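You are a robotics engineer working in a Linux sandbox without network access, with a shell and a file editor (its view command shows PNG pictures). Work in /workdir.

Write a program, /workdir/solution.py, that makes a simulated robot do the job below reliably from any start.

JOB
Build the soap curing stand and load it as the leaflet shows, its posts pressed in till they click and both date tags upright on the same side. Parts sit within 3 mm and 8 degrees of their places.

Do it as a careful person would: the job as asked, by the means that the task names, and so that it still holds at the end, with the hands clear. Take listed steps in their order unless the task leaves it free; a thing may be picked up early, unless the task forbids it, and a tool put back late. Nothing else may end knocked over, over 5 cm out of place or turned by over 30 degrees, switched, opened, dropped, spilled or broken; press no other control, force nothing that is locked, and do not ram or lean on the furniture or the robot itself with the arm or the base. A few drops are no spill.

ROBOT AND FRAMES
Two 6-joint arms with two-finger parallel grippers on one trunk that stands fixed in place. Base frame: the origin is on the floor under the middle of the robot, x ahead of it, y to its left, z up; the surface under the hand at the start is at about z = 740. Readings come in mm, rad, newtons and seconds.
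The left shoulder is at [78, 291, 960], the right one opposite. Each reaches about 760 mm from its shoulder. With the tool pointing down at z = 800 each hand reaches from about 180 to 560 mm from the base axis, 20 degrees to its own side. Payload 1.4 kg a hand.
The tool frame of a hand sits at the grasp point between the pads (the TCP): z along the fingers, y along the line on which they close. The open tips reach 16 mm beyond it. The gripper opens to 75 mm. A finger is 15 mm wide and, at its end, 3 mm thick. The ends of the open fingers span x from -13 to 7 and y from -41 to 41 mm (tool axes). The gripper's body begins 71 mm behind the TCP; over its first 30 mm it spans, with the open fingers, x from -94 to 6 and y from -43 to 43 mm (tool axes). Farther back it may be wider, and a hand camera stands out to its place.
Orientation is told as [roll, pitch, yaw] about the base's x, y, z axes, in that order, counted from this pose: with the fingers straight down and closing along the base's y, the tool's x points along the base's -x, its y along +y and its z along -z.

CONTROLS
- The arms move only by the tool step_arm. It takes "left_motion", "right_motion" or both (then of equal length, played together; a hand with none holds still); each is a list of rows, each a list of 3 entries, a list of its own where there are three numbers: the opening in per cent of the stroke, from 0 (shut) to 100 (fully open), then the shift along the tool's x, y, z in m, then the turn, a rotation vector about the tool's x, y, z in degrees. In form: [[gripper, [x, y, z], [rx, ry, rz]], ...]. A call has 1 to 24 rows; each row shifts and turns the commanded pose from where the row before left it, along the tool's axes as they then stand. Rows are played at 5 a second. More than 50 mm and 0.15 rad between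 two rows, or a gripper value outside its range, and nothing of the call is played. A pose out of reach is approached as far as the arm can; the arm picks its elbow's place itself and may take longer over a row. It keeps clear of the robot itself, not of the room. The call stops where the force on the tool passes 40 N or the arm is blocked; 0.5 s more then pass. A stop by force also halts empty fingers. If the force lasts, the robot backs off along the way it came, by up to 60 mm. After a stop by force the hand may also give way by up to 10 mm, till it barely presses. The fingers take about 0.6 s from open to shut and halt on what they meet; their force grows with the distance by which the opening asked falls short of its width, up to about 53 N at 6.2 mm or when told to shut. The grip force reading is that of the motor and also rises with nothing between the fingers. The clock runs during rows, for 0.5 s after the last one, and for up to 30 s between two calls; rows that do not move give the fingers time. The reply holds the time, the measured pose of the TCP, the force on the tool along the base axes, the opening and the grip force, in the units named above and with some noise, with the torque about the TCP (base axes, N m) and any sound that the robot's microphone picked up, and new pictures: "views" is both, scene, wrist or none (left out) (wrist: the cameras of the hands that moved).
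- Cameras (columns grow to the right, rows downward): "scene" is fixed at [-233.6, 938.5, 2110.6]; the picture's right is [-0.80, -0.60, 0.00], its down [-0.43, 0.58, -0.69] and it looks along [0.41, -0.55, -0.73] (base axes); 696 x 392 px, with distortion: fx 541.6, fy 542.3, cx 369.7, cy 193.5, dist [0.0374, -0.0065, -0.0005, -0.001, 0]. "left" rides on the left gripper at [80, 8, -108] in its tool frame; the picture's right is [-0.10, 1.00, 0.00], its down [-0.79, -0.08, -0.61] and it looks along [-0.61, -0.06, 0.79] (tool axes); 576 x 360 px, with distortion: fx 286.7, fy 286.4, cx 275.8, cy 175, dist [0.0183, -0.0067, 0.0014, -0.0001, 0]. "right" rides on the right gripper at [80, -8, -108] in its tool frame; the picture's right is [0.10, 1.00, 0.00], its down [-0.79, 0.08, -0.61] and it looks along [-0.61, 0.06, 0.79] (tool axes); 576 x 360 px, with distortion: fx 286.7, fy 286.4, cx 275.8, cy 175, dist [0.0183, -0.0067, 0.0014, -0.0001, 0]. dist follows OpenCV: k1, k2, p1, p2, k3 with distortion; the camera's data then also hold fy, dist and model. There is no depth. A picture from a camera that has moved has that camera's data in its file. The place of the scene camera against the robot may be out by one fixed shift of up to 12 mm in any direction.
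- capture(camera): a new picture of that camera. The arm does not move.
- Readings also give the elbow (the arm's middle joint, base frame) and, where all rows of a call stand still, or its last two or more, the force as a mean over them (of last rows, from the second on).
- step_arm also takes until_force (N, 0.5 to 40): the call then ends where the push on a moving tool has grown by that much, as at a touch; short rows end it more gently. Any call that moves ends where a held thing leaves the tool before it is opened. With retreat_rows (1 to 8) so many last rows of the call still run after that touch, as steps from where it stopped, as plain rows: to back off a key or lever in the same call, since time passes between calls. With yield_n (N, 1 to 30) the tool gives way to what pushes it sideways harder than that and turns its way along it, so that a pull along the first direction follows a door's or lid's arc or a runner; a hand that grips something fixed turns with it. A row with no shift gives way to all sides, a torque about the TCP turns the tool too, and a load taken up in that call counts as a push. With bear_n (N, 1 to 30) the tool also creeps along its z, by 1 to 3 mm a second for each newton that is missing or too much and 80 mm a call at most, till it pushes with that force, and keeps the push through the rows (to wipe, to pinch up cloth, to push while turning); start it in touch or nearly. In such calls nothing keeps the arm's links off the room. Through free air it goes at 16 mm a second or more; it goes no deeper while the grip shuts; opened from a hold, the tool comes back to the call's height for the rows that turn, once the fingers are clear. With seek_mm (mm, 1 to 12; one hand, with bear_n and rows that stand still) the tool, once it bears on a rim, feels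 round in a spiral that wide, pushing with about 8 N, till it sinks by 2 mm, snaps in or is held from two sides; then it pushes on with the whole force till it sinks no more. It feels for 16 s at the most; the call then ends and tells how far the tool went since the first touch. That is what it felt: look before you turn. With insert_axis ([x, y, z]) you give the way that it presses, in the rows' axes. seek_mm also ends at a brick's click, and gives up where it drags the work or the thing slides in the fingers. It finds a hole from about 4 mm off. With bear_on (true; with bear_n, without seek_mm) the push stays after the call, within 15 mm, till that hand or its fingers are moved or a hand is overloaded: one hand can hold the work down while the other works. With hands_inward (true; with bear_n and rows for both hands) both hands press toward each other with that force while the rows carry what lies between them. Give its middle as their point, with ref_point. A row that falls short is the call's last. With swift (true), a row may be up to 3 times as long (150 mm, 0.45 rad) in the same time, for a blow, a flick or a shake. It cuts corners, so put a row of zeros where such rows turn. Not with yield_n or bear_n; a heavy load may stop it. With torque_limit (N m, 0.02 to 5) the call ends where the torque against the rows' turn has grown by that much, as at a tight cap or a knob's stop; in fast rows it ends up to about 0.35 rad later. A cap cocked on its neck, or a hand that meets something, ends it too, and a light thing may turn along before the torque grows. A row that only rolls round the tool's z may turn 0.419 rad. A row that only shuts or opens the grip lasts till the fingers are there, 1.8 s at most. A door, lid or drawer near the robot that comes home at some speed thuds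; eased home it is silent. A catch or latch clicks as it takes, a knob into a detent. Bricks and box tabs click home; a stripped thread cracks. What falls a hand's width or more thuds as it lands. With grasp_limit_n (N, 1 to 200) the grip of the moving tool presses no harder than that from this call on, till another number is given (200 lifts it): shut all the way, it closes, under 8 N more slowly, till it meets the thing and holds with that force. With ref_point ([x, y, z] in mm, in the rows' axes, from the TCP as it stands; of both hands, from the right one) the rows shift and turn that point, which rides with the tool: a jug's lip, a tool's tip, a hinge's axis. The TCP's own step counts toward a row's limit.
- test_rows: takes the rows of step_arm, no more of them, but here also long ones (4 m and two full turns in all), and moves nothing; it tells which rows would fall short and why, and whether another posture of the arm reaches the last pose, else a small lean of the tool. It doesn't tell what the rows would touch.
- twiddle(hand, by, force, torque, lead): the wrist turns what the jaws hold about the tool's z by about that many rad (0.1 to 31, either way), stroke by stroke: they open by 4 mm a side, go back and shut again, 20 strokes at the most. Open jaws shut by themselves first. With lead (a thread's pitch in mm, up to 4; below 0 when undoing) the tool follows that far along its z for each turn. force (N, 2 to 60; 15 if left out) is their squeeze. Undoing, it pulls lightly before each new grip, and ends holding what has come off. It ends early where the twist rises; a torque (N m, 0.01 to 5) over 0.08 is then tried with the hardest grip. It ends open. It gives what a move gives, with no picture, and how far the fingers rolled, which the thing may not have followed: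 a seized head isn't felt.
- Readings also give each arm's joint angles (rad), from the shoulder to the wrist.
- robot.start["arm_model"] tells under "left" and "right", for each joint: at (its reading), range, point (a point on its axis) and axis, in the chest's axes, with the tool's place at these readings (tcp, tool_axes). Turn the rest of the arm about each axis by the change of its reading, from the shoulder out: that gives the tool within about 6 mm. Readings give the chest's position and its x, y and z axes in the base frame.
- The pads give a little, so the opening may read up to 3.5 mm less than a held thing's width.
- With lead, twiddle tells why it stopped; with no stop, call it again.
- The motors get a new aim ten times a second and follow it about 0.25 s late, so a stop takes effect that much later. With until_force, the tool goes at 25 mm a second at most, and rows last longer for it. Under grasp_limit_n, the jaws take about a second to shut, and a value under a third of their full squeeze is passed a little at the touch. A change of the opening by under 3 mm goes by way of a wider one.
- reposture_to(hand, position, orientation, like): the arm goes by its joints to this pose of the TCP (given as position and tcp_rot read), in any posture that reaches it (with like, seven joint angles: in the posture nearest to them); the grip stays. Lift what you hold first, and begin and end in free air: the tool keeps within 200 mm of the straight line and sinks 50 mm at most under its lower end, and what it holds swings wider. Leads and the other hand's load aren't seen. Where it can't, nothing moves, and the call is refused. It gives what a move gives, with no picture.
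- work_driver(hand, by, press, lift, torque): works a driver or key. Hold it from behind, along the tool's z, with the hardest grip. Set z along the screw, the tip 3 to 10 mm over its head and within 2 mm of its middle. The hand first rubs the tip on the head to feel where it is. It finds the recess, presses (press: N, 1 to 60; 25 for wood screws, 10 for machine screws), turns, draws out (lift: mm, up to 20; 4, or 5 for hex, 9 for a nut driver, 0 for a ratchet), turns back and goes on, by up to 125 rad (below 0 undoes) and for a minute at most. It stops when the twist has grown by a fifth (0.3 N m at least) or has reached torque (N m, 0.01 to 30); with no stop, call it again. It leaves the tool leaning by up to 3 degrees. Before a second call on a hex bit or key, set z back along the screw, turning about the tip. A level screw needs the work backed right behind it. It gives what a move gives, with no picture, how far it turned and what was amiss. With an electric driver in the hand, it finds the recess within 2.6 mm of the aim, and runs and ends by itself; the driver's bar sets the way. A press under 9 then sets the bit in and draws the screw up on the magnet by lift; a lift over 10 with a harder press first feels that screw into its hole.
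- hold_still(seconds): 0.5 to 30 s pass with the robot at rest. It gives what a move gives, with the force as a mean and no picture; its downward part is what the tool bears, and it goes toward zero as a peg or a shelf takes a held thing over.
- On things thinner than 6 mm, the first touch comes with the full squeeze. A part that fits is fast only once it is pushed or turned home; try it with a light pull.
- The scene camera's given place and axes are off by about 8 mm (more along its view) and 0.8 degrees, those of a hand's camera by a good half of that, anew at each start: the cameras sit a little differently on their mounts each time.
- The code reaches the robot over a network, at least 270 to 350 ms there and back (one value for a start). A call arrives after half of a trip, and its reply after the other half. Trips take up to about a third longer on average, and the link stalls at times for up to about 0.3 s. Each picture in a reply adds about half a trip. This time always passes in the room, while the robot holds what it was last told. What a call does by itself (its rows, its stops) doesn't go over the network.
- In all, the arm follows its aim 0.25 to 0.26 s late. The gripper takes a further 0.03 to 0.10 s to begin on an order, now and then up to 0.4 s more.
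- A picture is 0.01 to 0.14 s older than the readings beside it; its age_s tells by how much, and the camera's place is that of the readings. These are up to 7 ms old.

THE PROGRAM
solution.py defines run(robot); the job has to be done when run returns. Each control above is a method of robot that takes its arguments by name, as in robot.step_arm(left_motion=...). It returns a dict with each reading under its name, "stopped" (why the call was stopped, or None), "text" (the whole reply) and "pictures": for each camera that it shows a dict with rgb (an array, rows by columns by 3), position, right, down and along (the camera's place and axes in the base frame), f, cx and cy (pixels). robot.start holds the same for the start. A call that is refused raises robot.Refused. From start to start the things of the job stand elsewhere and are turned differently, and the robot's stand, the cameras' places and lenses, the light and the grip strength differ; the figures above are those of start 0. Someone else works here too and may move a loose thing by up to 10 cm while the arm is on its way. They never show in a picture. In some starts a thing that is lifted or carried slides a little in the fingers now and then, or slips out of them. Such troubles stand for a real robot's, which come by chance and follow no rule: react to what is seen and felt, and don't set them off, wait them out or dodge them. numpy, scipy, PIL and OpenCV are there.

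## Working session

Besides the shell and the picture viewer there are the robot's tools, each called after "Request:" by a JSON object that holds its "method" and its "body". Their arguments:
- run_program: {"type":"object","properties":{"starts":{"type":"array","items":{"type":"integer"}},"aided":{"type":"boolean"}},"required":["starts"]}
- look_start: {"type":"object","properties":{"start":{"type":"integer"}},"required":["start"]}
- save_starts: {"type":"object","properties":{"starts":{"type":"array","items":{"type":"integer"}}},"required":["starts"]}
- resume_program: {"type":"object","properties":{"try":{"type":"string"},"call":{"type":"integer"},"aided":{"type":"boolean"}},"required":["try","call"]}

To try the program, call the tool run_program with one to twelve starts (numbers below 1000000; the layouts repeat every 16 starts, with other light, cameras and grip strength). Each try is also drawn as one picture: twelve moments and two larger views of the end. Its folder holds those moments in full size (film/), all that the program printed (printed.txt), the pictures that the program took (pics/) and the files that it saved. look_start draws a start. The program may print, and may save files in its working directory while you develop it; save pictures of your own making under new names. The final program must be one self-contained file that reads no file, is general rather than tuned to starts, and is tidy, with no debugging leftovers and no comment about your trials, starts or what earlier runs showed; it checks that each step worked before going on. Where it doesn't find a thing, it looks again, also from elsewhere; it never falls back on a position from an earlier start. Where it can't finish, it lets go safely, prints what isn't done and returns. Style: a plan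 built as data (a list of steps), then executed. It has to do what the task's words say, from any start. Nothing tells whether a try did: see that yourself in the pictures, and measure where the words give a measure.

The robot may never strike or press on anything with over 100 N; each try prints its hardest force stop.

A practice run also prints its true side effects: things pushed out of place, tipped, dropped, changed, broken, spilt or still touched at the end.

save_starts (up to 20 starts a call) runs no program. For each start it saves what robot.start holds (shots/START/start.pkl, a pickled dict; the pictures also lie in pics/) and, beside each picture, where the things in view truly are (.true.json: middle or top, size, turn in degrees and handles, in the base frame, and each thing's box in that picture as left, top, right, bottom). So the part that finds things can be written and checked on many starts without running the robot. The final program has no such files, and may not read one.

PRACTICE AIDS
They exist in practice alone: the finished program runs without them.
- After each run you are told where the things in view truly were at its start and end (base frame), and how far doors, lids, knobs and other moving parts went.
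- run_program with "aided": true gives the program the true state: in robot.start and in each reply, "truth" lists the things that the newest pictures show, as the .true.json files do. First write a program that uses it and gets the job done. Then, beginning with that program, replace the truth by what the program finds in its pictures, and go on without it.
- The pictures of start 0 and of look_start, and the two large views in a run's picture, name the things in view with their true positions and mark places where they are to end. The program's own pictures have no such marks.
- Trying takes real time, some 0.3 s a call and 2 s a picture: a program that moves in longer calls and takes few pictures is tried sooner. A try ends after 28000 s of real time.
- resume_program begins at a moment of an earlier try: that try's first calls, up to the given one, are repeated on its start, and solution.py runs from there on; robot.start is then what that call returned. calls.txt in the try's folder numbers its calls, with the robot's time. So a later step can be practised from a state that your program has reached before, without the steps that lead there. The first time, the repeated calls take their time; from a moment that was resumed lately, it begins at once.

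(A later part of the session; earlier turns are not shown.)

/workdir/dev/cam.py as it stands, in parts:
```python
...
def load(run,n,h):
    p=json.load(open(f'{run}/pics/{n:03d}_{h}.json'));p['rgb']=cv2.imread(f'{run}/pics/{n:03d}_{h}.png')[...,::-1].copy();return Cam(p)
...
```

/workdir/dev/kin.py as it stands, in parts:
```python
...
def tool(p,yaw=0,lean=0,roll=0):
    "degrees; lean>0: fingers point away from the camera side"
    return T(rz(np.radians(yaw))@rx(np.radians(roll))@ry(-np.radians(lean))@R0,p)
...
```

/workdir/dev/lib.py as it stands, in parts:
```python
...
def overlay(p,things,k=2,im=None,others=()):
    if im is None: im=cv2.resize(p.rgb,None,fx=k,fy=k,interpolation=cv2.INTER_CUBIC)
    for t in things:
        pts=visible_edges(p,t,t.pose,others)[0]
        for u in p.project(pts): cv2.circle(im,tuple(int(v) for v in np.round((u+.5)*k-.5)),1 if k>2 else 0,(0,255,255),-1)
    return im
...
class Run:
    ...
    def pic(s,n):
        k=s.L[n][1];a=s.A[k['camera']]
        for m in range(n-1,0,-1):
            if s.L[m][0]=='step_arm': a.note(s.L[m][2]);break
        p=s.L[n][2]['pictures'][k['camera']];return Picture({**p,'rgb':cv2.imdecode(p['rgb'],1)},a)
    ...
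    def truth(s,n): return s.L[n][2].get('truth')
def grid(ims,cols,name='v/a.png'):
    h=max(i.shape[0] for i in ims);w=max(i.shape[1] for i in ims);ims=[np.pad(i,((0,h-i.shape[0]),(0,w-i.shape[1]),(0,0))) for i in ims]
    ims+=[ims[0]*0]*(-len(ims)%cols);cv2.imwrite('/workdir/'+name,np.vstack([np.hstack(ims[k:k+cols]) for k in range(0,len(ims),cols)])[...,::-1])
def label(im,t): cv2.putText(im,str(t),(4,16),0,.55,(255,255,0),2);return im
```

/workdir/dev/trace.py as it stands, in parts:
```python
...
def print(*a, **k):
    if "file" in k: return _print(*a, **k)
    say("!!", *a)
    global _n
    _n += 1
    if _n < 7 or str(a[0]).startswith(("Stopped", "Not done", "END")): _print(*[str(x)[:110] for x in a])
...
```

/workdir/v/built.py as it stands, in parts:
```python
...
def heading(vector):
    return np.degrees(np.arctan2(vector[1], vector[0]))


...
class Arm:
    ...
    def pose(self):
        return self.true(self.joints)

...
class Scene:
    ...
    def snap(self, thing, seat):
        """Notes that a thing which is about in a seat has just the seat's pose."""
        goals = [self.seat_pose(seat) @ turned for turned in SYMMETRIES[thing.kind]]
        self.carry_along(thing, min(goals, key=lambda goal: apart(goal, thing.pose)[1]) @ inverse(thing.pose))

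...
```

```bash
cd /workdir && python - <<'E'
import pickle
for r in pickle.load(open('/workdir/v/w1.pkl','rb')):
    if r['kind']=='deck': print(r['run'],r['pecks'],r['home'],'room',r['room'],r['line'][:110])
E
awk '/MOVE deck/{f=1} f{print; n++} /HOME deck/{exit}' runs/020_start19/log.txt | cut -c1-150 | head -150
```

```text
017_start3 9 True room 29.25913197465369 MOVE deck [ 417.7 -119.6  746.9] right w50 lean -14>-14 askew 0 cost 1.9 SEAT [536.5 -78.1 846. ]
017_start4 0 True room 20.593852561661848 MOVE deck [ 442.5 -120.7  746.6] right w10 lean 29>29 askew 0 cost 0.7 SEAT [ 583.7 -121.9  846. ]
017_start9 0 True room 41.800813721338415 MOVE deck [428.3 -93.4 748.7] right w10 lean 37>37 askew 0 cost 0.4 SEAT [583.5 -71.8 846. ]
020_start17 0 True room 42.01362996392849 MOVE deck [443.7 -23.8 746.3] right w10 lean 44>45 askew 0 cost 0.6 SEAT [584.3 -22.6 846. ]
020_start19 0 False room None MOVE deck [ 418.  -119.5  747.5] right w50 lean -22>-22 askew 0 cost 2.1 SEAT [550.6 -77.2 846. ]
020_start19 7 True room 19.503816883464438 MOVE deck [392.1 -99.2 750.1] right w50 lean -22>-22 askew 0 cost 2.1 SEAT [550.6 -77.2 846. ]
020_start26 0 True room 21.147907745552246 MOVE deck [444.3 -23.8 745.2] right w10 lean 37>37 askew 0 cost 0.5 SEAT [585.  -22.6 846. ]
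020_start31 8 True room 27.460313216845865 MOVE deck [ 397.  -244.1  746.7] right w50 lean 7>7 askew 0 cost 1.0 SEAT [ 535.1 -222.6  846. ]
MOVE deck [ 418.  -119.5  747.5] right w50 lean -22>-22 askew 0 cost 2.1 SEAT [550.6 -77.2 846. ]
   #336 t633/552/64 r n22  [552.6 -82.8 924.4] F [ 2.7 -0.1  1.5] w 0.0 40.7  
   #337 picture right
  tray [ 1.7 -1.   0.5  0.   0.  -0.2]
   #338 t640/556/64 r n24  [ 415.2 -111.3  848.7] F [ 3.4  1.6 -0.7] w 72.3 0.0  
   #339 t641/556/64 r n3  [ 416.4 -111.1  848.5] F [-1.  -0.2 -1. ] w 72.3 0.1  
   #340 picture right
  confirm deck [ 0.4  1.7  1.3  0.2 -0.1  0.3] share 0.80 n255
   #341 t645/559/64 r n12 until=18 [ 416.5 -122.4  796.6] F [0.9 0.5 0.7] w 72.3 0.1  
   #342 t647/561/64 r n1 grasp=50 [ 418.1 -122.4  795.1] F [1.2 1.6 2. ] w 49.7 53.2  
   #343 t648/563/64 r n4  [ 419.4 -120.1  815.8] F [-0.6 -0.7 -4.6] w 49.7 52.8  
   #344 t655/569/65 r n24  [ 400.4 -106.6  939.8] F [-0.3 -0.6 -1.9] w 49.7 52.8  
   #345 t660/572/65 r n20  [549.6 -88.8 928.3] F [ 1.5  0.8 -2.1] w 49.7 52.9  
   #346 picture right
  load [ 0.   1.3 -1.2  1.9 -0.  -0.3] share 0.36 n137 rel [-5.1 -5.9 25.8 -0.1  0.6  0.1]
   #347 t665/580/68 r n1  [550.3 -88.4 929.6] F [-3.8 -0.8 -2.2] w 49.7 53.3  
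  sunk to 26 [-3.9 -6.2 27.  -0.2  0.4  0.1]
!! Trying again: the deck has moved too far in the fingers
MOVE deck [548.4 -84.5 873.6] right w49 lean -20>-20 askew 0 cost 0.9 STAGE [398.6 -96.2 746. ]
   #348 t671/586/69 r n24  [379.9 -98.7 939.2] F [-1.  -1.2 -3.6] w 49.7 53.5  
   #349 t676/591/69 r n22  [397.7 -91.1 820.1] F [-3.3 -2.7 -1.7] w 49.7 53.1  
   #350 picture right
  load [ 0.   0.2 -0.9  0.4 -0.   0.1] share 0.35 n148 rel [ 2.2 12.4 24.8  2.4 -0.2 -1. ]
   #351 t682/599/72 r n3  [398.9 -98.9 818.2] F [-0.7  0.6 -2.3] w 49.7 52.9  
   #352 picture right
  load [ 0.   0.1 -0.9  0.4 -0.   0.1] share 0.35 n148 rel [ 3.   2.5 22.9  0.4 -0.1  0.1]
   #353 t688/608/76 r n6  [ 396.5 -104.1  802.2] F [ 0.3  0.6 -1.6] w 49.7 52.7  
  sunk to 3 [ 0.2 -3.4  7.1 -0.7  0.2  0.4]
   #354 t689/609/76 r n2  [ 396.3 -104.8  799.5] F [-2.  -1.1  5.1] w 49.7 52.7  
  sunk to -3 [-0.1 -4.4  4.4 -0.9  0.3  0.4]
   #355 t690/611/76 r n2  [ 396.5 -104.7  800.2] F [-1.2 -1.2 -3.1] w 49.7 53.1  
  sunk to 2 [ 0.  -4.3  5.1 -0.9  0.3  0.3]
   #356 t692/612/76 r n1  [ 397.3 -104.2  800.7] F [-1.9 -1.3  0.1] w 57.6 0.1  
   #357 t694/613/76 r n5  [398.  -98.1 834.6] F [ 0.4  0.4 -0.5] w 57.6 0.1  
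   #358 picture right
  confirm deck [-6.5  1.3 -1.   1.4 -0.   0.5] share 0.78 n212
MOVE deck [392.1 -99.2 750.1] right w50 lean -22>-22 askew 0 cost 2.1 SEAT [550.6 -77.2 846. ]
   #359 t700/617/76 r n24  [512.9 -71.  913.3] F [-6.1 -1.7 -1. ] w 57.6 0.0  
   #360 t702/619/76 r n6  [551.2 -83.2 927.1] F [-5.7 -0.7 -0.1] w 57.6 0.1  
   #361 picture right
  tray [ 1.6 -0.7 -0.3  0.2  0.  -0.1]
   #362 t708/623/76 r n24  [389.6 -91.9 850.1] F [ 4.5  3.3 -1.4] w 71.9 0.0  
   #363 t710/623/76 r n3  [389.7 -91.1 850.7] F [1.4 0.4 0. ] w 71.9 0.1  
   #364 picture right
  confirm deck [-0.1 -0.2 -0.8  0.1 -0.1 -0. ] share 0.79 n255
   #365 t714/626/76 r n12 until=18 [ 388.5 -104.4  797.3] F [0.1 0.8 0.4] w 71.9 0.0  
   #366 t716/628/76 r n1 grasp=50 [ 389.9 -105.3  796.3] F [-2.7 -3.1  1.9] w 49.7 52.6  
   #367 t717/630/76 r n4  [ 391.3 -102.1  815.6] F [ 0.  -0.4 -4.3] w 49.7 52.8  
   #368 t724/636/77 r n24  [385.7 -98.5 941.8] F [-5.6 -1.9 -3.6] w 49.7 52.2  
   #369 t729/641/77 r n21  [551.6 -88.6 929.5] F [ 1.3 -0.2 -1.4] w 49.7 53.2  
   #370 picture right
  load [ 0.   1.1 -0.   1.9 -0.1 -0.1] share 0.29 n138 rel [-2.7 -6.4 28.9 -2.2  0.2  0.4]
   #371 t734/649/80 r n6  [552.5 -81.7 915.3] F [ 2.4  0.3 -1. ] w 49.7 52.8  
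   #372 t735/650/80 r n1  [554.1 -82.8 917. ] F [-4.7 -1.4 -3.2] w 49.7 53.1  
   #373 t737/652/80 r n3  [553.9 -81.4 915.1] F [ 4.2 -1.4  5.2] w 49.7 53.4  
  sunk to 7 [-0.4  3.1 14.2  1.1  0.4 -0.3]
   #374 picture right
  load [-0.1 -0.6  1.3 -2.6  0.1  0.1] share 0.38 n133 rel [-0.7  3.6 15.7 -1.4  0.6 -0.2]
  PECK deck 15.5 
   #375 t741/660/83 r n3  [556.4 -82.6 917.7] F [5.1 0.  0.5] w 49.7 52.9  
  sunk to 16 [ 2.5  1.1 18.1 -1.8  0.1 -0.2]
   #376 t743/662/83 r n3  [556.  -84.1 916.4] F [4.6 1.6 2.1] w 49.7 53.3  
   #377 t744/663/83 r n1  [554.3 -84.9 916.3] F [7.7 1.  3.3] w 49.7 53.0  
   #378 t745/666/83 r n3  [553.1 -82.8 914.5] F [ 4.3 -1.5  7.6] w 49.7 53.0  
  sunk to 7 [-1.   4.5 14.8  2.  -0.   0.1]
   #379 picture right
  load [-0.  -2.7 -0.9 -3.5 -0.1  0.2] share 0.45 n144 rel [-1.1  2.8 14.4 -1.3 -0.1  0.4]
  PECK deck 13.8 
   #380 t748/669/83 r n3  [553.  -83.6 917.6] F [ 2.2 -0.2 -1.1] w 49.7 52.6  
  sunk to 16 [-1.3  0.6 16.9 -1.9  0.   0.3]
   #381 t749/671/83 r n2  [554.4 -87.1 916. ] F [5.1 1.5 1.9] w 49.7 53.0  
   #382 t750/673/83 r n3  [553.4 -85.9 914.5] F [3.7 0.  6.3] w 49.7 53.0  
  sunk to 7 [-1.2  0.5 13.7  0.4  0.1  0.3]
   #383 picture right
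  load [-0.  -1.2 -0.4 -0.4  0.  -0. ] share 0.48 n136 rel [-1.4  0.4 13.7  0.1  0.2  0.2]
  PECK deck 13.3 
   #384 t753/677/84 r n3  [553.8 -87.1 917.7] F [-5.2  1.  -2.1] w 49.7 53.1  
  sunk to 16 [-0.7 -2.4 16.6 -0.5  0.1  0.4]
   #385 t754/678/84 r n1  [553.7 -85.1 915.9] F [-4.  -1.6 -2.1] w 49.7 53.3  
   #386 t755/680/84 r n1  [554.6 -84.3 916. ] F [-5.8 -1.5 -2.2] w 49.7 53.0  
   #387 t756/681/84 r n1  [556.2 -84.7 916.3] F [-5.8 -0.6 -2.4] w 49.7 53.0  
   #388 t758/683/84 r n3  [555.3 -83.8 914.7] F [-3.4 -2.4  5. ] w 49.7 52.5  
  sunk to 7 [ 1.   1.8 13.6  0.4 -0.1  0.1]
   #389 picture right
  load [ 0.  -0.2  0.2  0.2  0.  -0. ] share 0.43 n137 rel [ 0.8  2.5 14.   0.7  0.   0.1]
  PECK deck 13.7 
   #390 t760/687/84 r n3  [555.9 -83.8 917. ] F [-5.1 -1.9 -2.5] w 49.7 52.8  
  sunk to 16 [ 1.6  1.3 16.   0.3 -0.1 -0. ]
   #391 t762/688/84 r n3  [557.8 -85.2 924.8] F [-4.9 -1.  -2.9] w 49.7 52.9  
  sunk to 26 [ 3.8 -1.1 23.9 -0.7 -0.3 -0.3]
   #392 picture right
  load [ 0. -0.  0.  0. -0.  0.] share 0.43 n138 rel [ 3.3 -0.2 24.1 -0.5 -0.2 -0.3]
   #393 t764/691/84 r n3  [553.6 -84.8 916.7] F [7.8 0.4 1.4] w 49.7 52.7  
   #394 t765/692/84 r n1  [551.6 -83.9 916.9] F [-6.2 -1.  -2.2] w 49.7 53.3  
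   #395 t767/694/84 r n3  [551.2 -83.2 911.7] F [ 4.2 -1.   1.1] w 49.7 53.4  
  sunk to 7 [-3.4  2.1 10.8  0.5  0.3 -0.4]
   #396 picture right
  load [-0.   1.1  0.   0.3 -0.1  0.1] share 0.47 n144 rel [-3.6  3.9 11.   0.8  0.3 -0.3]
  PECK deck 10.8 
   #397 t769/697/85 r n3  [551.  -85.1 917. ] F [-3.3  0.1 -3.5] w 49.7 53.3  
  sunk to 16 [-3.9  0.5 16.1 -0.   0.6 -0.2]
   #398 t770/699/85 r n2  [552.7 -86.8 914.7] F [6.  1.2 0.4] w 49.7 53.2  
   #399 t771/700/85 r n1  [553.6 -87.3 915.2] F [-5.5  0.2 -1.9] w 49.7 52.9  
   #400 t772/702/85 r n1  [555.  -87.8 917.3] F [-6.5 -0.1 -2.8] w 49.7 52.2  
   #401 t774/703/85 r n1  [554.9 -87.5 916.8] F [ 5.2 -0.3  3.1] w 49.7 53.0  
   #402 t775/705/85 r n3  [554.4 -86.  914. ] F [-10.   -1.6   1.6] w 49.7 52.8  
  sunk to 7 [-0.7  0.9 13.   1.3  0.6 -0.2]
   #403 picture right
  load [-0.  -1.  -0.1 -0.4  0.1 -0.2] share 0.46 n137 rel [-1.3  0.9 13.2  1.   0.8 -0.4]
  PECK deck 12.9 
   #404 t778/709/85 r n3  [557.2 -87.2 917.2] F [-7.1 -2.  -2.9] w 49.7 52.7  
  sunk to 16 [ 3.  -1.9 16.1  0.2 -0.2 -0.3]
   #405 t779/711/85 r n2  [559.9 -83.  918.3] F [-5.5 -1.3 -3.6] w 49.7 53.7  
   #406 t780/713/85 r n3  [555.7 -81.4 916.9] F [-1.8 -0.8 -2.9] w 49.7 52.6  
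   #407 t782/714/85 r n1  [553.1 -82.6 917.5] F [ 0.7 -0.7 -2. ] w 49.7 52.7  
   #408 t782/716/85 r n1  [554.5 -82.9 918. ] F [-5.4 -1.3 -2.6] w 49.7 53.2  
   #409 t784/718/85 r n3  [554.1 -81.6 915.4] F [ 6.4 -1.4  5.7] w 49.7 53.3  
  sunk to 7 [-0.3  4.1 14.3  0.6  0.   0.1]
   #410 picture right
  load [-0.  -0.2 -0.  -0.  -0.1  0.1] share 0.43 n137 rel [-0.6  5.1 14.6  0.8 -0.1  0.2]
  PECK deck 14.3 
   #411 t787/722/86 r n3  [554.3 -80.8 918.1] F [-8.  -1.1 -3. ] w 49.7 53.0  
  sunk to 16 [-0.1  4.  17.1 -0.1 -0.   0.2]
   #412 t788/723/86 r n2  [554.4 -84.4 916.7] F [ 6.5  1.4 -0.8] w 49.7 52.7  
   #413 t789/725/86 r n1  [552.5 -86.4 917.2] F [ 7.2  1.  -2.6] w 49.7 53.1  
   #414 t791/727/86 r n3  [550.1 -86.8 909.9] F [ 1.8  2.  -1.3] w 49.7 53.0  
  sunk to 7 [-4.7 -1.8  8.8  0.1  0.3  0.3]
   #415 t792/728/86 r n2  [550.4 -87.1 906.2] F [ 1.4  2.2 -0.8] w 49.7 52.8  
  sunk to 2 [-4.3 -2.1  5.1  0.1  0.3  0.1]
   #416 picture right
  load [0.  0.1 0.  0.1 0.1 0. ] share 0.44 n137 rel [-4.9 -1.1  5.3  0.4  0.4  0.2]
   #417 t794/732/86 r n2  [550.6 -87.2 902.9] F [5.1 0.7 4.8] w 49.7 53.3  
  sunk to -3 [-4.  -2.   1.8  0.4  0.2  0.2]
   #418 picture right
  load [ 0.   0.1  0.  -0.1  0.  -0. ] share 0.45 n137 rel [-4.5 -0.8  1.9  0.5  0.3  0.3]
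  HOME deck 1.9 
```

```bash
cd /workdir/dev && for r in 020_start19 020_start31 017_start3; do awk '/MOVE deck/{f=1} f&&/picture/{print $1} /HOME deck/{exit}' ../runs/$r/log.txt | tr -d '#' | tr '\n' ' '; echo; grep -B3 "HOME deck" ../runs/$r/log.txt | grep load; done; cat > w3.py <<'E'
from ld import *
R=Run(sys.argv[1]);ims=[]
for n in map(int,sys.argv[2:]):
    p=R.pic(n);c=[x for x in R.S if x[0]>n][0];hold=dict(c[4]).get(p.arm.name)
    T,H,tab=R.snap(n);d=[t for t in T if t.kind=='deck'][0]
    if hold is not None and H: d.pose=p.tool@hold
    tr={t['name']:t for t in R.truth(n)}
    print(n,'tcp',p.tool[:3,3],'deck',d.position,'%.1f'%heading(d.pose[:3,0]),[(k[:6],v['centre'],v['yaw'],v['tilt']) for k,v in tr.items() if 'deck' in k or 'base' in k],T[0].position)
    ims.append(label(overlay(p,[d],k=1),n))
grid([cv2.resize(i,None,fx=1.3,fy=1.3) for i in ims],2)
E
timeout 200 python w3.py 020_start19 340 346 370 418
```

```text
337 340 346 350 352 358 361 364 370 374 379 383 389 392 396 403 410 416 418 
  load [ 0.   0.1  0.  -0.1  0.  -0. ] share 0.45 n137 rel [-4.5 -0.8  1.9  0.5  0.3  0.3]
391 394 400 403 407 411 415 418 422 426 431 433 435 436 442 445 450 
  load [-0.  -0.3  0.2 -0.4  0.  -0.1] share 0.48 n170 rel [ 3.1 -0.3  0.2 -0.2  0.1  0.1]
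574 577 583 585 589 593 598 604 610 612 614 615 621 625 632 637 645 
  load [-0.   0.2 -0.1  0.3 -0.   0.1] share 0.42 n152 rel [-4.   3.3  1.   0.5 -0.1  0.2]
340 tcp [ 418.86 -105.03  852.23] deck [ 417.99 -119.51  747.46] -2.3 [('curing', [552.0, -77.0, 761.0], 89.0, 0), ('upper ', [420.0, -119.0, 775.0], -92.0, 0)] [550.6  -77.19 746.  ]
346 tcp [547.72 -85.7  925.34] deck [547.24 -84.15 872.3 ] 178.5 [('curing', [552.0, -77.0, 761.0], 89.0, 0), ('upper ', [553.0, -86.0, 902.0], 88.0, 2)] [550.6  -77.19 746.  ]
370 tcp [549.76 -85.24 926.52] deck [549.58 -84.57 874.6 ] 179.0 [('curing', [552.0, -77.0, 761.0], 89.0, 0), ('upper ', [555.0, -85.0, 902.0], 89.0, 2)] [550.6  -77.19 746.  ]
418 tcp [548.04 -83.15 898.8 ] deck [547.35 -79.32 850.98] 178.8 [('curing', [552.0, -77.0, 761.0], 89.0, 0), ('upper ', [552.0, -78.0, 875.0], 89.0, 0)] [550.6  -77.19 746.  ]
```

View /workdir/v/a.png

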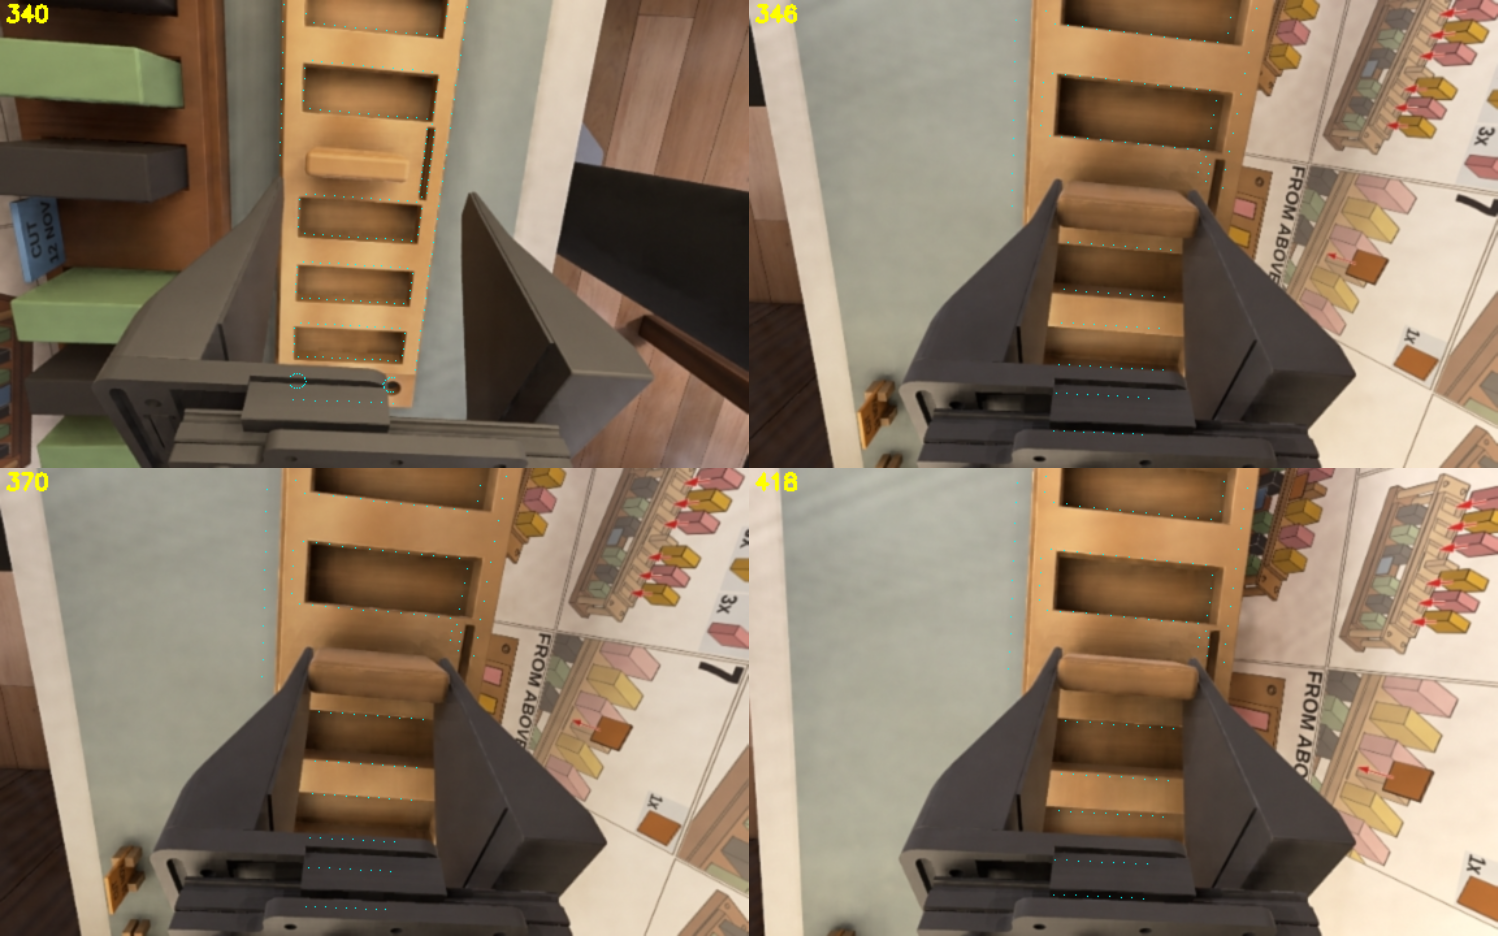

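```bash
cd /workdir && cat dev/ed.py && cat src/45_search.py && cat dev/t9.py dev/x_drop.py
```

```text
def sub(p,*pairs):
    p='/workdir/'+p;s=open(p).read()
    for a,b in zip(pairs[::2],pairs[1::2]):
        assert s.count(a)==1,(p,a,s.count(a));s=s.replace(a,b)
    open(p,'w').write(s)
def between(p,a,b,new):
    p='/workdir/'+p;s=open(p).read();i=s.index(a);j=s.index(b,i) if b else len(s);open(p,'w').write(s[:i]+new+s[j:])
# ------------------------------------------------------------- the table and what is on it
# Lengths on the table count from the place that is meant for the base.

TABLE_X, TABLE_Y, MAT_X, MAT_Y = (-257, 282), 600, (-222, 62), 436
SILL_Y, SILL_Z = 527, (200, 290)
LEAFLET_FOOT, LEAFLET_LEAN, LEAFLET_HALF = 82, 30, np.array([2.0, 210.0, 150.0])
PLATFORM = (shift((35, 0, 860)), (120, 428, 30))


def best_shift(pictures, borders, direction, shifts):
    """The shift at which pictures get darker across borders, each given as points and a step."""
    light = np.vstack([points - step for points, step in borders]) + shifts[:, None, None] * direction
    dark = np.vstack([points + step for points, step in borders]) + shifts[:, None, None] * direction
    total = np.zeros(len(shifts))
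    for picture in pictures:
        pixels = picture.project(light), picture.project(dark)
        fall = np.log(picture.colours(pixels[0])[..., 2] + 6) - np.log(picture.colours(pixels[1])[..., 2] + 6)
        total += (fall.clip(-0.5, 0.5) * picture.sees(light, pixels[0]) * picture.sees(dark, pixels[1])).sum(1)
    return shifts[total.argmax()] * direction


class Table:
    """Where the table with its mat, the walls, the window sill and the leaflet are."""

    def __init__(self, pictures, base):
        def line(start, end):
            return self.origin + np.linspace(start, end, 20)

        self.origin = np.r_[base.position[:2], TABLE_Z]
        shifts = np.arange(-160, 161, 2.0)
        self.origin += best_shift(pictures, [(line((x, -450, 0), (x, 450, 0)), 4 * np.sign(x) * X)
                                             for x in TABLE_X], X, shifts)
        self.origin += best_shift(pictures, [(line((-200, y, z), (50, y, z)), 4 * side * Y) for y, z, side in
                                             ((-TABLE_Y, 0, -1), (-MAT_Y, 6, 1), (MAT_Y, 6, -1))], Y, shifts)
        board = shift(self.origin + LEAFLET_FOOT * X) @ turn(Y, LEAFLET_LEAN) @ shift(LEAFLET_HALF[2] * Z)
        sides = [(carry(board, np.linspace((0, side, 0), (0, side, 0.9), 20) * LEAFLET_HALF), 5 * side * Y)
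                 for side in (-1, 1)]
        board = shift(best_shift(pictures, sides, Y, shifts)) @ board
        self.leaflet = (board @ shift(40 * X), LEAFLET_HALF + (40, 3, 3))
        self.holders = []
        self.fixtures = [self.block(TABLE_X, (-900, 2000), (-60, -5)), self.block(MAT_X, (-MAT_Y, MAT_Y), (-50, 1)),
                         self.leaflet,
                         self.block((TABLE_X[1], 600), (-900, 2000), (0, 900)),
                         self.block((-900, 600), (-900, -TABLE_Y), (0, 900)),
                         self.block((-900, 600), (-900, -SILL_Y), SILL_Z),
                         self.block(TABLE_X, (TABLE_Y + 30, 2000), (0, 80)),
                         PLATFORM]

    def block(self, *ranges):
        ranges = np.array(ranges, float)
        return shift(self.origin + ranges.mean(1)), np.diff(ranges)[:, 0] / 2

    def inside(self, points, xs, half_width):
        """How far points lie inside a rectangle on the table."""
        x, y = np.moveaxis((points - self.origin)[..., :2], -1, 0)
        return np.minimum(np.minimum(x - xs[0], xs[1] - x), half_width - abs(y))

    def ground(self, points):
        return np.where(self.inside(points, MAT_X, MAT_Y) > 0, MAT_Z, TABLE_Z)


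# The ways in which a thing can rest: its turn, the height of its middle and the yaws that differ.
STANCES = {"soap": [(np.eye(4), 25, 180), (turn(X, 90), 11, 180), (turn(Y, 90), 35, 180)],
           "tag": [(np.eye(4), 20, 180), (turn(Y, 90), 1.5, 90)],
           "post": [(np.eye(4), 56, 1), (turn(Y, 90), 9, 360)],
           "base": [(np.eye(4), 0, 180)], "deck": [(np.eye(4), 0, 180)]}
# The ways in which it can lean on something after a fall.
LEANING = {"soap": [(turn(X, 30), 27, 360), (turn(X, 60), 22, 360), (turn(Y, 30), 39, 360), (turn(Y, 60), 42, 360)],
           "tag": [(turn(Y, 30), 18, 360), (turn(Y, 60), 11, 360)],
           "post": [(turn(Y, tilt), 5 + 50 * abs(np.cos(np.radians(tilt))), 360) for tilt in (25, 50, 70, 110, 130, 155)]}
# The share of its edges by which a thing is surely known.
SURE = {"soap": 0.52, "tag": 0.44, "post": 0.42, "base": 0.4, "deck": 0.45}
CELL, POST_PITCH = np.array([5.0, 5.0, 10.0]), 52.0


class Search:
    """Finds things by the colours that several pictures agree on in a grid of space."""

    def __init__(self, pictures, table, centre, radius, top=850):
        self.pictures, self.table = pictures, table
        low = np.maximum(centre[:2] - radius, table.origin[:2] + (TABLE_X[0], -TABLE_Y))
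        high = np.minimum(centre[:2] + radius, table.origin[:2] + (TABLE_X[1], TABLE_Y - 20))
        self.grid = np.moveaxis(np.mgrid[low[0]:high[0]:CELL[0], low[1]:high[1]:CELL[1],
                                         TABLE_Z + 6:top:CELL[2]], 0, -1).astype(np.float32)
        self.votes = np.zeros((len(COLOURS),) + self.grid.shape[:3], np.float32)
        for picture in pictures:
            labels = picture.labels(self.grid)
            weight = np.minimum(1, (380 / norm(self.grid - picture.pose[:3, 3])) ** 3)
            for number, votes in enumerate(self.votes):
                votes += weight * (labels == number)

    def occupancy(self, colour, others):
        """How surely each cell outside the known things is filled with a colour."""
        own, grey = self.votes[list(COLOURS).index(colour)], self.votes[GREY]
        if colour == "wood":
            own = own + 0.7 * self.votes[list(COLOURS).index("orange")]
        filled = own / (own + 2 * grey + 0.4 * (self.votes.sum(0) - own - grey) + 0.2)
        some = filled > 0.05
        known = Obstacles(others, [self.table.leaflet] + self.table.holders)
        filled[some] *= known.gaps(self.grid[some], far=6.0) > 4
        return filled

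    def guesses(self, filled, boxes, stances):
        """For each stance and yaw of a shape: its pose, its height, and the best score and layer by place."""
        corners = np.array(list(itertools.product((-1, 0, 1), repeat=3)))
        inner = [centre + corners * np.maximum(half - 5, 0) for centre, half in boxes]
        outer = np.vstack([(points + corners * 14)[abs(corners).sum(1) % 3 > 0] for points in inner])
        reach = norm(outer).max()
        pad = np.ceil(reach / CELL).astype(int)
        padded = np.pad(filled, np.c_[pad, pad])

        def mean(points):
            cells = np.unique((points / CELL).round().astype(int), axis=0) + pad
            return sum(padded[x:, y:, z:][tuple(slice(n) for n in filled.shape)] for x, y, z in cells) / len(cells)

        for stance, height, yaws in stances:
            lift = self.grid[..., 2] - self.table.ground(self.grid) - height
            unlikely = np.clip((abs(lift) - 5) / 40, 0, 0.25) + 9 * (lift < -6)
            for yaw in range(0, yaws, 5 if reach > 80 else 15):
                pose = turn(Z, yaw) @ stance
                around = carry(pose, outer)
                score = mean(carry(pose, np.vstack(inner))) - 0.7 * mean(around[around[:, 2] > -height]) - unlikely
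                yield pose, height, score.max(2), score.argmax(2)

    def find_posts(self, others):
        """The four posts that stand in a row, and the bar that holds them."""
        places = POST_PITCH * np.array([-1.5, -0.5, 0.5, 1.5])[:, None] * Y
        boxes = [(place, SHAPES["post"].boxes[0][1]) for place in places]
        pose, height, score, _ = max(self.guesses(self.occupancy("wood", others), boxes, [(np.eye(4), 56, 180)]),
                                     key=lambda guess: guess[2].max())
        middle = self.grid[np.unravel_index(score.argmax(), score.shape)][0].astype(float)
        pose = shift(np.r_[middle[:2], MAT_Z + height]) @ pose
        posts = [Thing("post", "wood", shift(place)) for place in carry(pose, places)]
        for post in posts + posts:
            post.pose = refit(self.pictures, post, spread((4, 4, 0.5), 0.3), (7, 5, 3, 2), others + posts).pose
        row = posts[-1].position - posts[0].position
        bar = level(np.mean([post.position for post in posts], 0) - (height - 7) * Z, heading(row))
        return (posts, (bar, np.array([112.0, 20.0, 7.0]))) if score.max() > 0.3 else ([], None)

    def is_likely(self, thing, fit, others, fallen):
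        """Whether the edges and the colour of a find agree with the pictures, and there is room for it."""
        core = carry(thing.pose, CORNERS * thing.shape.boxes[0][1] / 2)
        sunk = -2 if thing.kind == "post" else 3
        gaps = [Obstacles([other]).gaps(core).min() + sunk * (other.kind in TRAY_TOP) for other in others]
        if min(gaps + [Obstacles([], [PLATFORM]).gaps(core).min()]) < 0 or fit.samples < 60:
            return False
        if fallen and thing.kind in LEANING:
            return share(fit) > SURE[thing.kind] and filling(self.pictures, thing, others) > SURE[thing.kind] + 0.1
        return share(fit) > 0.3

    def best_of(self, thing, starts, prior, others):
        """Moves a thing to the best of the fits from several starting poses, and returns that."""
        fits = []
        for thing.pose in starts:
            fits.append(refit(self.pictures, thing, prior, (9, 6, 4, 3, 2), others))
        for _ in range(2):
            thing.pose = max(fits, key=merit).pose
            fits.append(refit(self.pictures, thing, prior, (6, 4, 3, 2), others))
        thing.pose = max(fits, key=merit).pose
        return max(fits, key=merit)

    def find(self, kind, colour, count, others, fallen, hints=()):
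        """Up to count things of a kind and colour that are not among the others.

        hints are lists of poses to try before those that the colours point to.
        """
        stances, prior = STANCES[kind][:1 if kind == "tag" else None], spread((12, 12, 3), (5, 5, 20))
        if fallen and kind in LEANING:
            stances, prior = STANCES[kind] + LEANING[kind], spread((12, 12, 6), (12, 12, 20))
        guesses = self.guesses(self.occupancy(colour, others), SHAPES[kind].boxes[:1], stances)
        poses, heights, scores, layers = (np.array(part) for part in zip(*guesses))
        floor, found = self.grid[:, :, 0], []

        def peaks():
            for _ in range(count + 3):
                if scores.max() > 0.12:
                    distance = norm(floor - floor[np.unravel_index(scores.max(0).argmax(), floor.shape[:2])])
                    local = np.where(distance < 25, scores, -9).reshape(len(poses), -1)
                    scores[:, distance < 18] = -9
                    yield [start(k, local[k].argmax()) for k in np.argsort(-local.max(1))[:30 if fallen else 8]]

        def start(k, number):
            cell = np.unravel_index(number, floor.shape[:2])
            position = self.grid[cell][layers[k][cell]].astype(float)
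            resting = self.table.ground(position) + heights[k]
            return shift(np.r_[position[:2], resting if position[2] < resting + 9 else position[2]]) @ poses[k]

        for starts in itertools.chain(hints, peaks()):
            thing = Thing(kind, colour, None)
            fit = self.best_of(thing, starts, prior, others)
            if self.is_likely(thing, fit, others + [other for _, other in found], fallen):
                if kind in ("tag", "post") and thing.pose[2, 2] < 0.95:
                    thing.pose = (print_up if kind == "tag" else foot_down)(self.pictures, thing, others)
                found.append((fit, thing))
                scores[:, thing.covers(floor, 12)] = -9
            if sum(share(fit) > 0.6 for fit, _ in found) >= count:
                break
        return [thing for _, thing in sorted(found, key=lambda entry: -share(entry[0]))[:count]]


def print_up(pictures, tag, others):
    """A tag's pose, turned so that the print is in its upper half."""
    face, ink = np.moveaxis(np.mgrid[0:1, -17:18, -17:18], 0, -1)[0].astype(float), 0.1 * Z
    points = carry(tag.pose, face)
    for picture in pictures:
        pixels = picture.project(points)
        slant = abs(unit(picture.pose[:3, 3] - tag.position) @ tag.pose[:3, 0])
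        if slant > 0.4 and picture.sees(points, pixels).all() and not behind(picture, points[::17, ::17].reshape(-1, 3), others).any():
            light = np.log(picture.colours(pixels).sum(-1) + 18)
            strokes = cv2.morphologyEx(light, cv2.MORPH_BLACKHAT, np.ones((7, 7), np.uint8))
            ink = ink + (strokes[..., None] * face).sum((0, 1))
    return tag.pose @ max((turn(X, angle) for angle in (0, 90, 180, 270)), key=lambda turned: turned[:3, 2] @ ink)


def foot_down(pictures, post, others):
    """A post's pose, turned so that its blunt and its pointed peg are where the pictures show them."""
    fits = [fit_edges(pictures, post, post.pose @ turn(X, angle), spread(3, 3), (3, 2, 2), others) for angle in (0, 180)]
    return max(fits, key=merit).pose


def refit(pictures, thing, prior, reaches, others):
    """Fits a thing from its last known pose, in the pictures that show it best."""
    def worth(picture):
        points = carry(thing.pose, thing.shape.edges[::7, :3])
        return picture.sees(points, picture.project(points)).mean() / norm(thing.position - picture.pose[:3, 3])

    near = [other for other in others if other is not thing and
            (other.kind in TRAY_TOP or norm(other.position - thing.position) < 160)]
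    return fit_edges(sorted(pictures, key=worth)[-6:], thing, thing.pose, prior, reaches, near)
from lib import *
cv2.setNumThreads(1)
def layout(s):
    st=pickle.load(open('/workdir/shots/%d/start.pkl'%s,'rb'));TT,b=truth_things(s)
    class R: start=st;Refused=KeyError
    J=Job(R,PLAN);sc=J.scene
    from tr import things
    tr={t['name']:t for t in things(s)}
    T=[Thing(k,c,level(np.r_[tr[n]['centre'][:2],746],tr[n]['yaw']+90)) for k,c,n in (('base','brown','curing stand base'),('deck','wood','upper deck'))]
    if os.path.exists('/workdir/v/things%d.pkl'%s):
        class U(pickle.Unpickler):
            def find_class(s,m,n): return Table if n=='Table' else super().find_class(m,n)
        tab0,L=U(open('/workdir/v/things%d.pkl'%s,'rb')).load();ly=tab0.leaflet[0][1,3]-tab0.origin[1]
        for t in TT:
            if t.kind=='soap':
                M=min((M for k,c,M in L if c==t.colour),key=lambda M:norm(M[:3,3]-t.position)).copy();M[:3,3]=t.position;t.pose=M
    else: ly=0
    seq=[0*X,0*X,ly*Y]
    import lib;old=lib.best_shift;lib.best_shift=lambda *a:seq.pop(0)
    tab=Table([],Thing('base','',shift(b)));lib.best_shift=old
    tab.holders=[(shift((b[0]-188,b[1]+307,753)),np.array([20,112,7.]))]+[(shift(np.r_[t.position[:2],754]),np.array([13,19,8.])) for t in TT if t.kind=='tag']
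    sc.table,sc.things,sc.trays=tab,T+TT,{t.kind:t for t in T}
    return J
def biased(J,pitch):
    for a in J.scene.arms:
        a.error=np.zeros(15);a.error[3]=np.radians(pitch);a.error[6]=4.6*pitch
        ahead=hand_pose(a.chain.shoulder+(340,0,-60));a.error[6:9]-=a.true(a.chain.solve(ahead)[0])[:3,3]-ahead[:3,3]
def lean_of(M): return int(np.degrees(np.arctan2(-M[2,0],-M[2,2])))
if __name__=='__main__':
  for s in map(int,sys.argv[1:]):
    J=layout(s);sc=J.scene;sc.inspect=lambda t:0;biased(J,float(os.environ.get('P',0)));t0=time.process_time();n=0;out=[]
    while J.open_seats(*PLAN) and n<60:
        seats=J.open_seats(*PLAN);n+=1
        try: m=J.next_move(seats)
        except Trouble as e:
            t=[t for t in sc.things if not t.seat and (t.kind,t.colour)==seats[0][:2]][0];out.append('\n   STUCK %s %s\n'%(t.name,t.position));t.seat=seats[0];t.pose=sc.seat_pose(t.seat);continue
        t=m.thing;sc.active=m.arm
        if m.grasp.width==0: out.append('DRAG %s'%(m.target[:3,3]-t.position))
        if not m.seat or m.cost>2.9 or m.askew or t.kind in os.environ.get('SHOW',''): out.append('[%s %s%s w%d l%d>%d a%s %s c%.1f%s]'%(t.name[:6],m.arm.name[0],t.position[:2].astype(int),m.grasp.width,lean_of(t.pose@m.grasp.pose),lean_of(m.target@m.grasp.pose),m.askew,'' if m.seat else 'STAGE',m.cost,' z%d'%m.grasp.pose[2,3] if t.kind=='post' else ''))
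        t.pose,t.seat=m.target,m.seat
    print(s,'moves',n,'cpu %.0f'%(time.process_time()-t0),' '.join(out),flush=True)


DROP_KINDS = ("post", "tag")
_call = Spy.__getattr__
def _dropping(s, name):
    call = _call(s, name)
    def injected(**k):
        for arm in JOB.scene.arms if name == "step_arm" else ():
            rows = k.get(arm.name + "_motion", [])
            if arm.load and arm.load.kind in DROP_KINDS and len(rows) > 11 and not hasattr(arm.load, "fell"):
                arm.load.fell = True
                cut = [list(r) for r in rows[:9 + s.n % 3]]
                for r in cut[-2:]: r[0] = (arm.span + 10) / .75
                say("TEST drop", arm.load.name); call(**{arm.name + "_motion": cut})
                return call(**{arm.name + "_motion": [[0, [0, 0, 0], [0, 0, 0]]]})
        return call(**k)
    return injected
Spy.__getattr__ = _dropping
PLAN = [PLAN[1], PLAN[2], PLAN[3], PLAN[5]]
```

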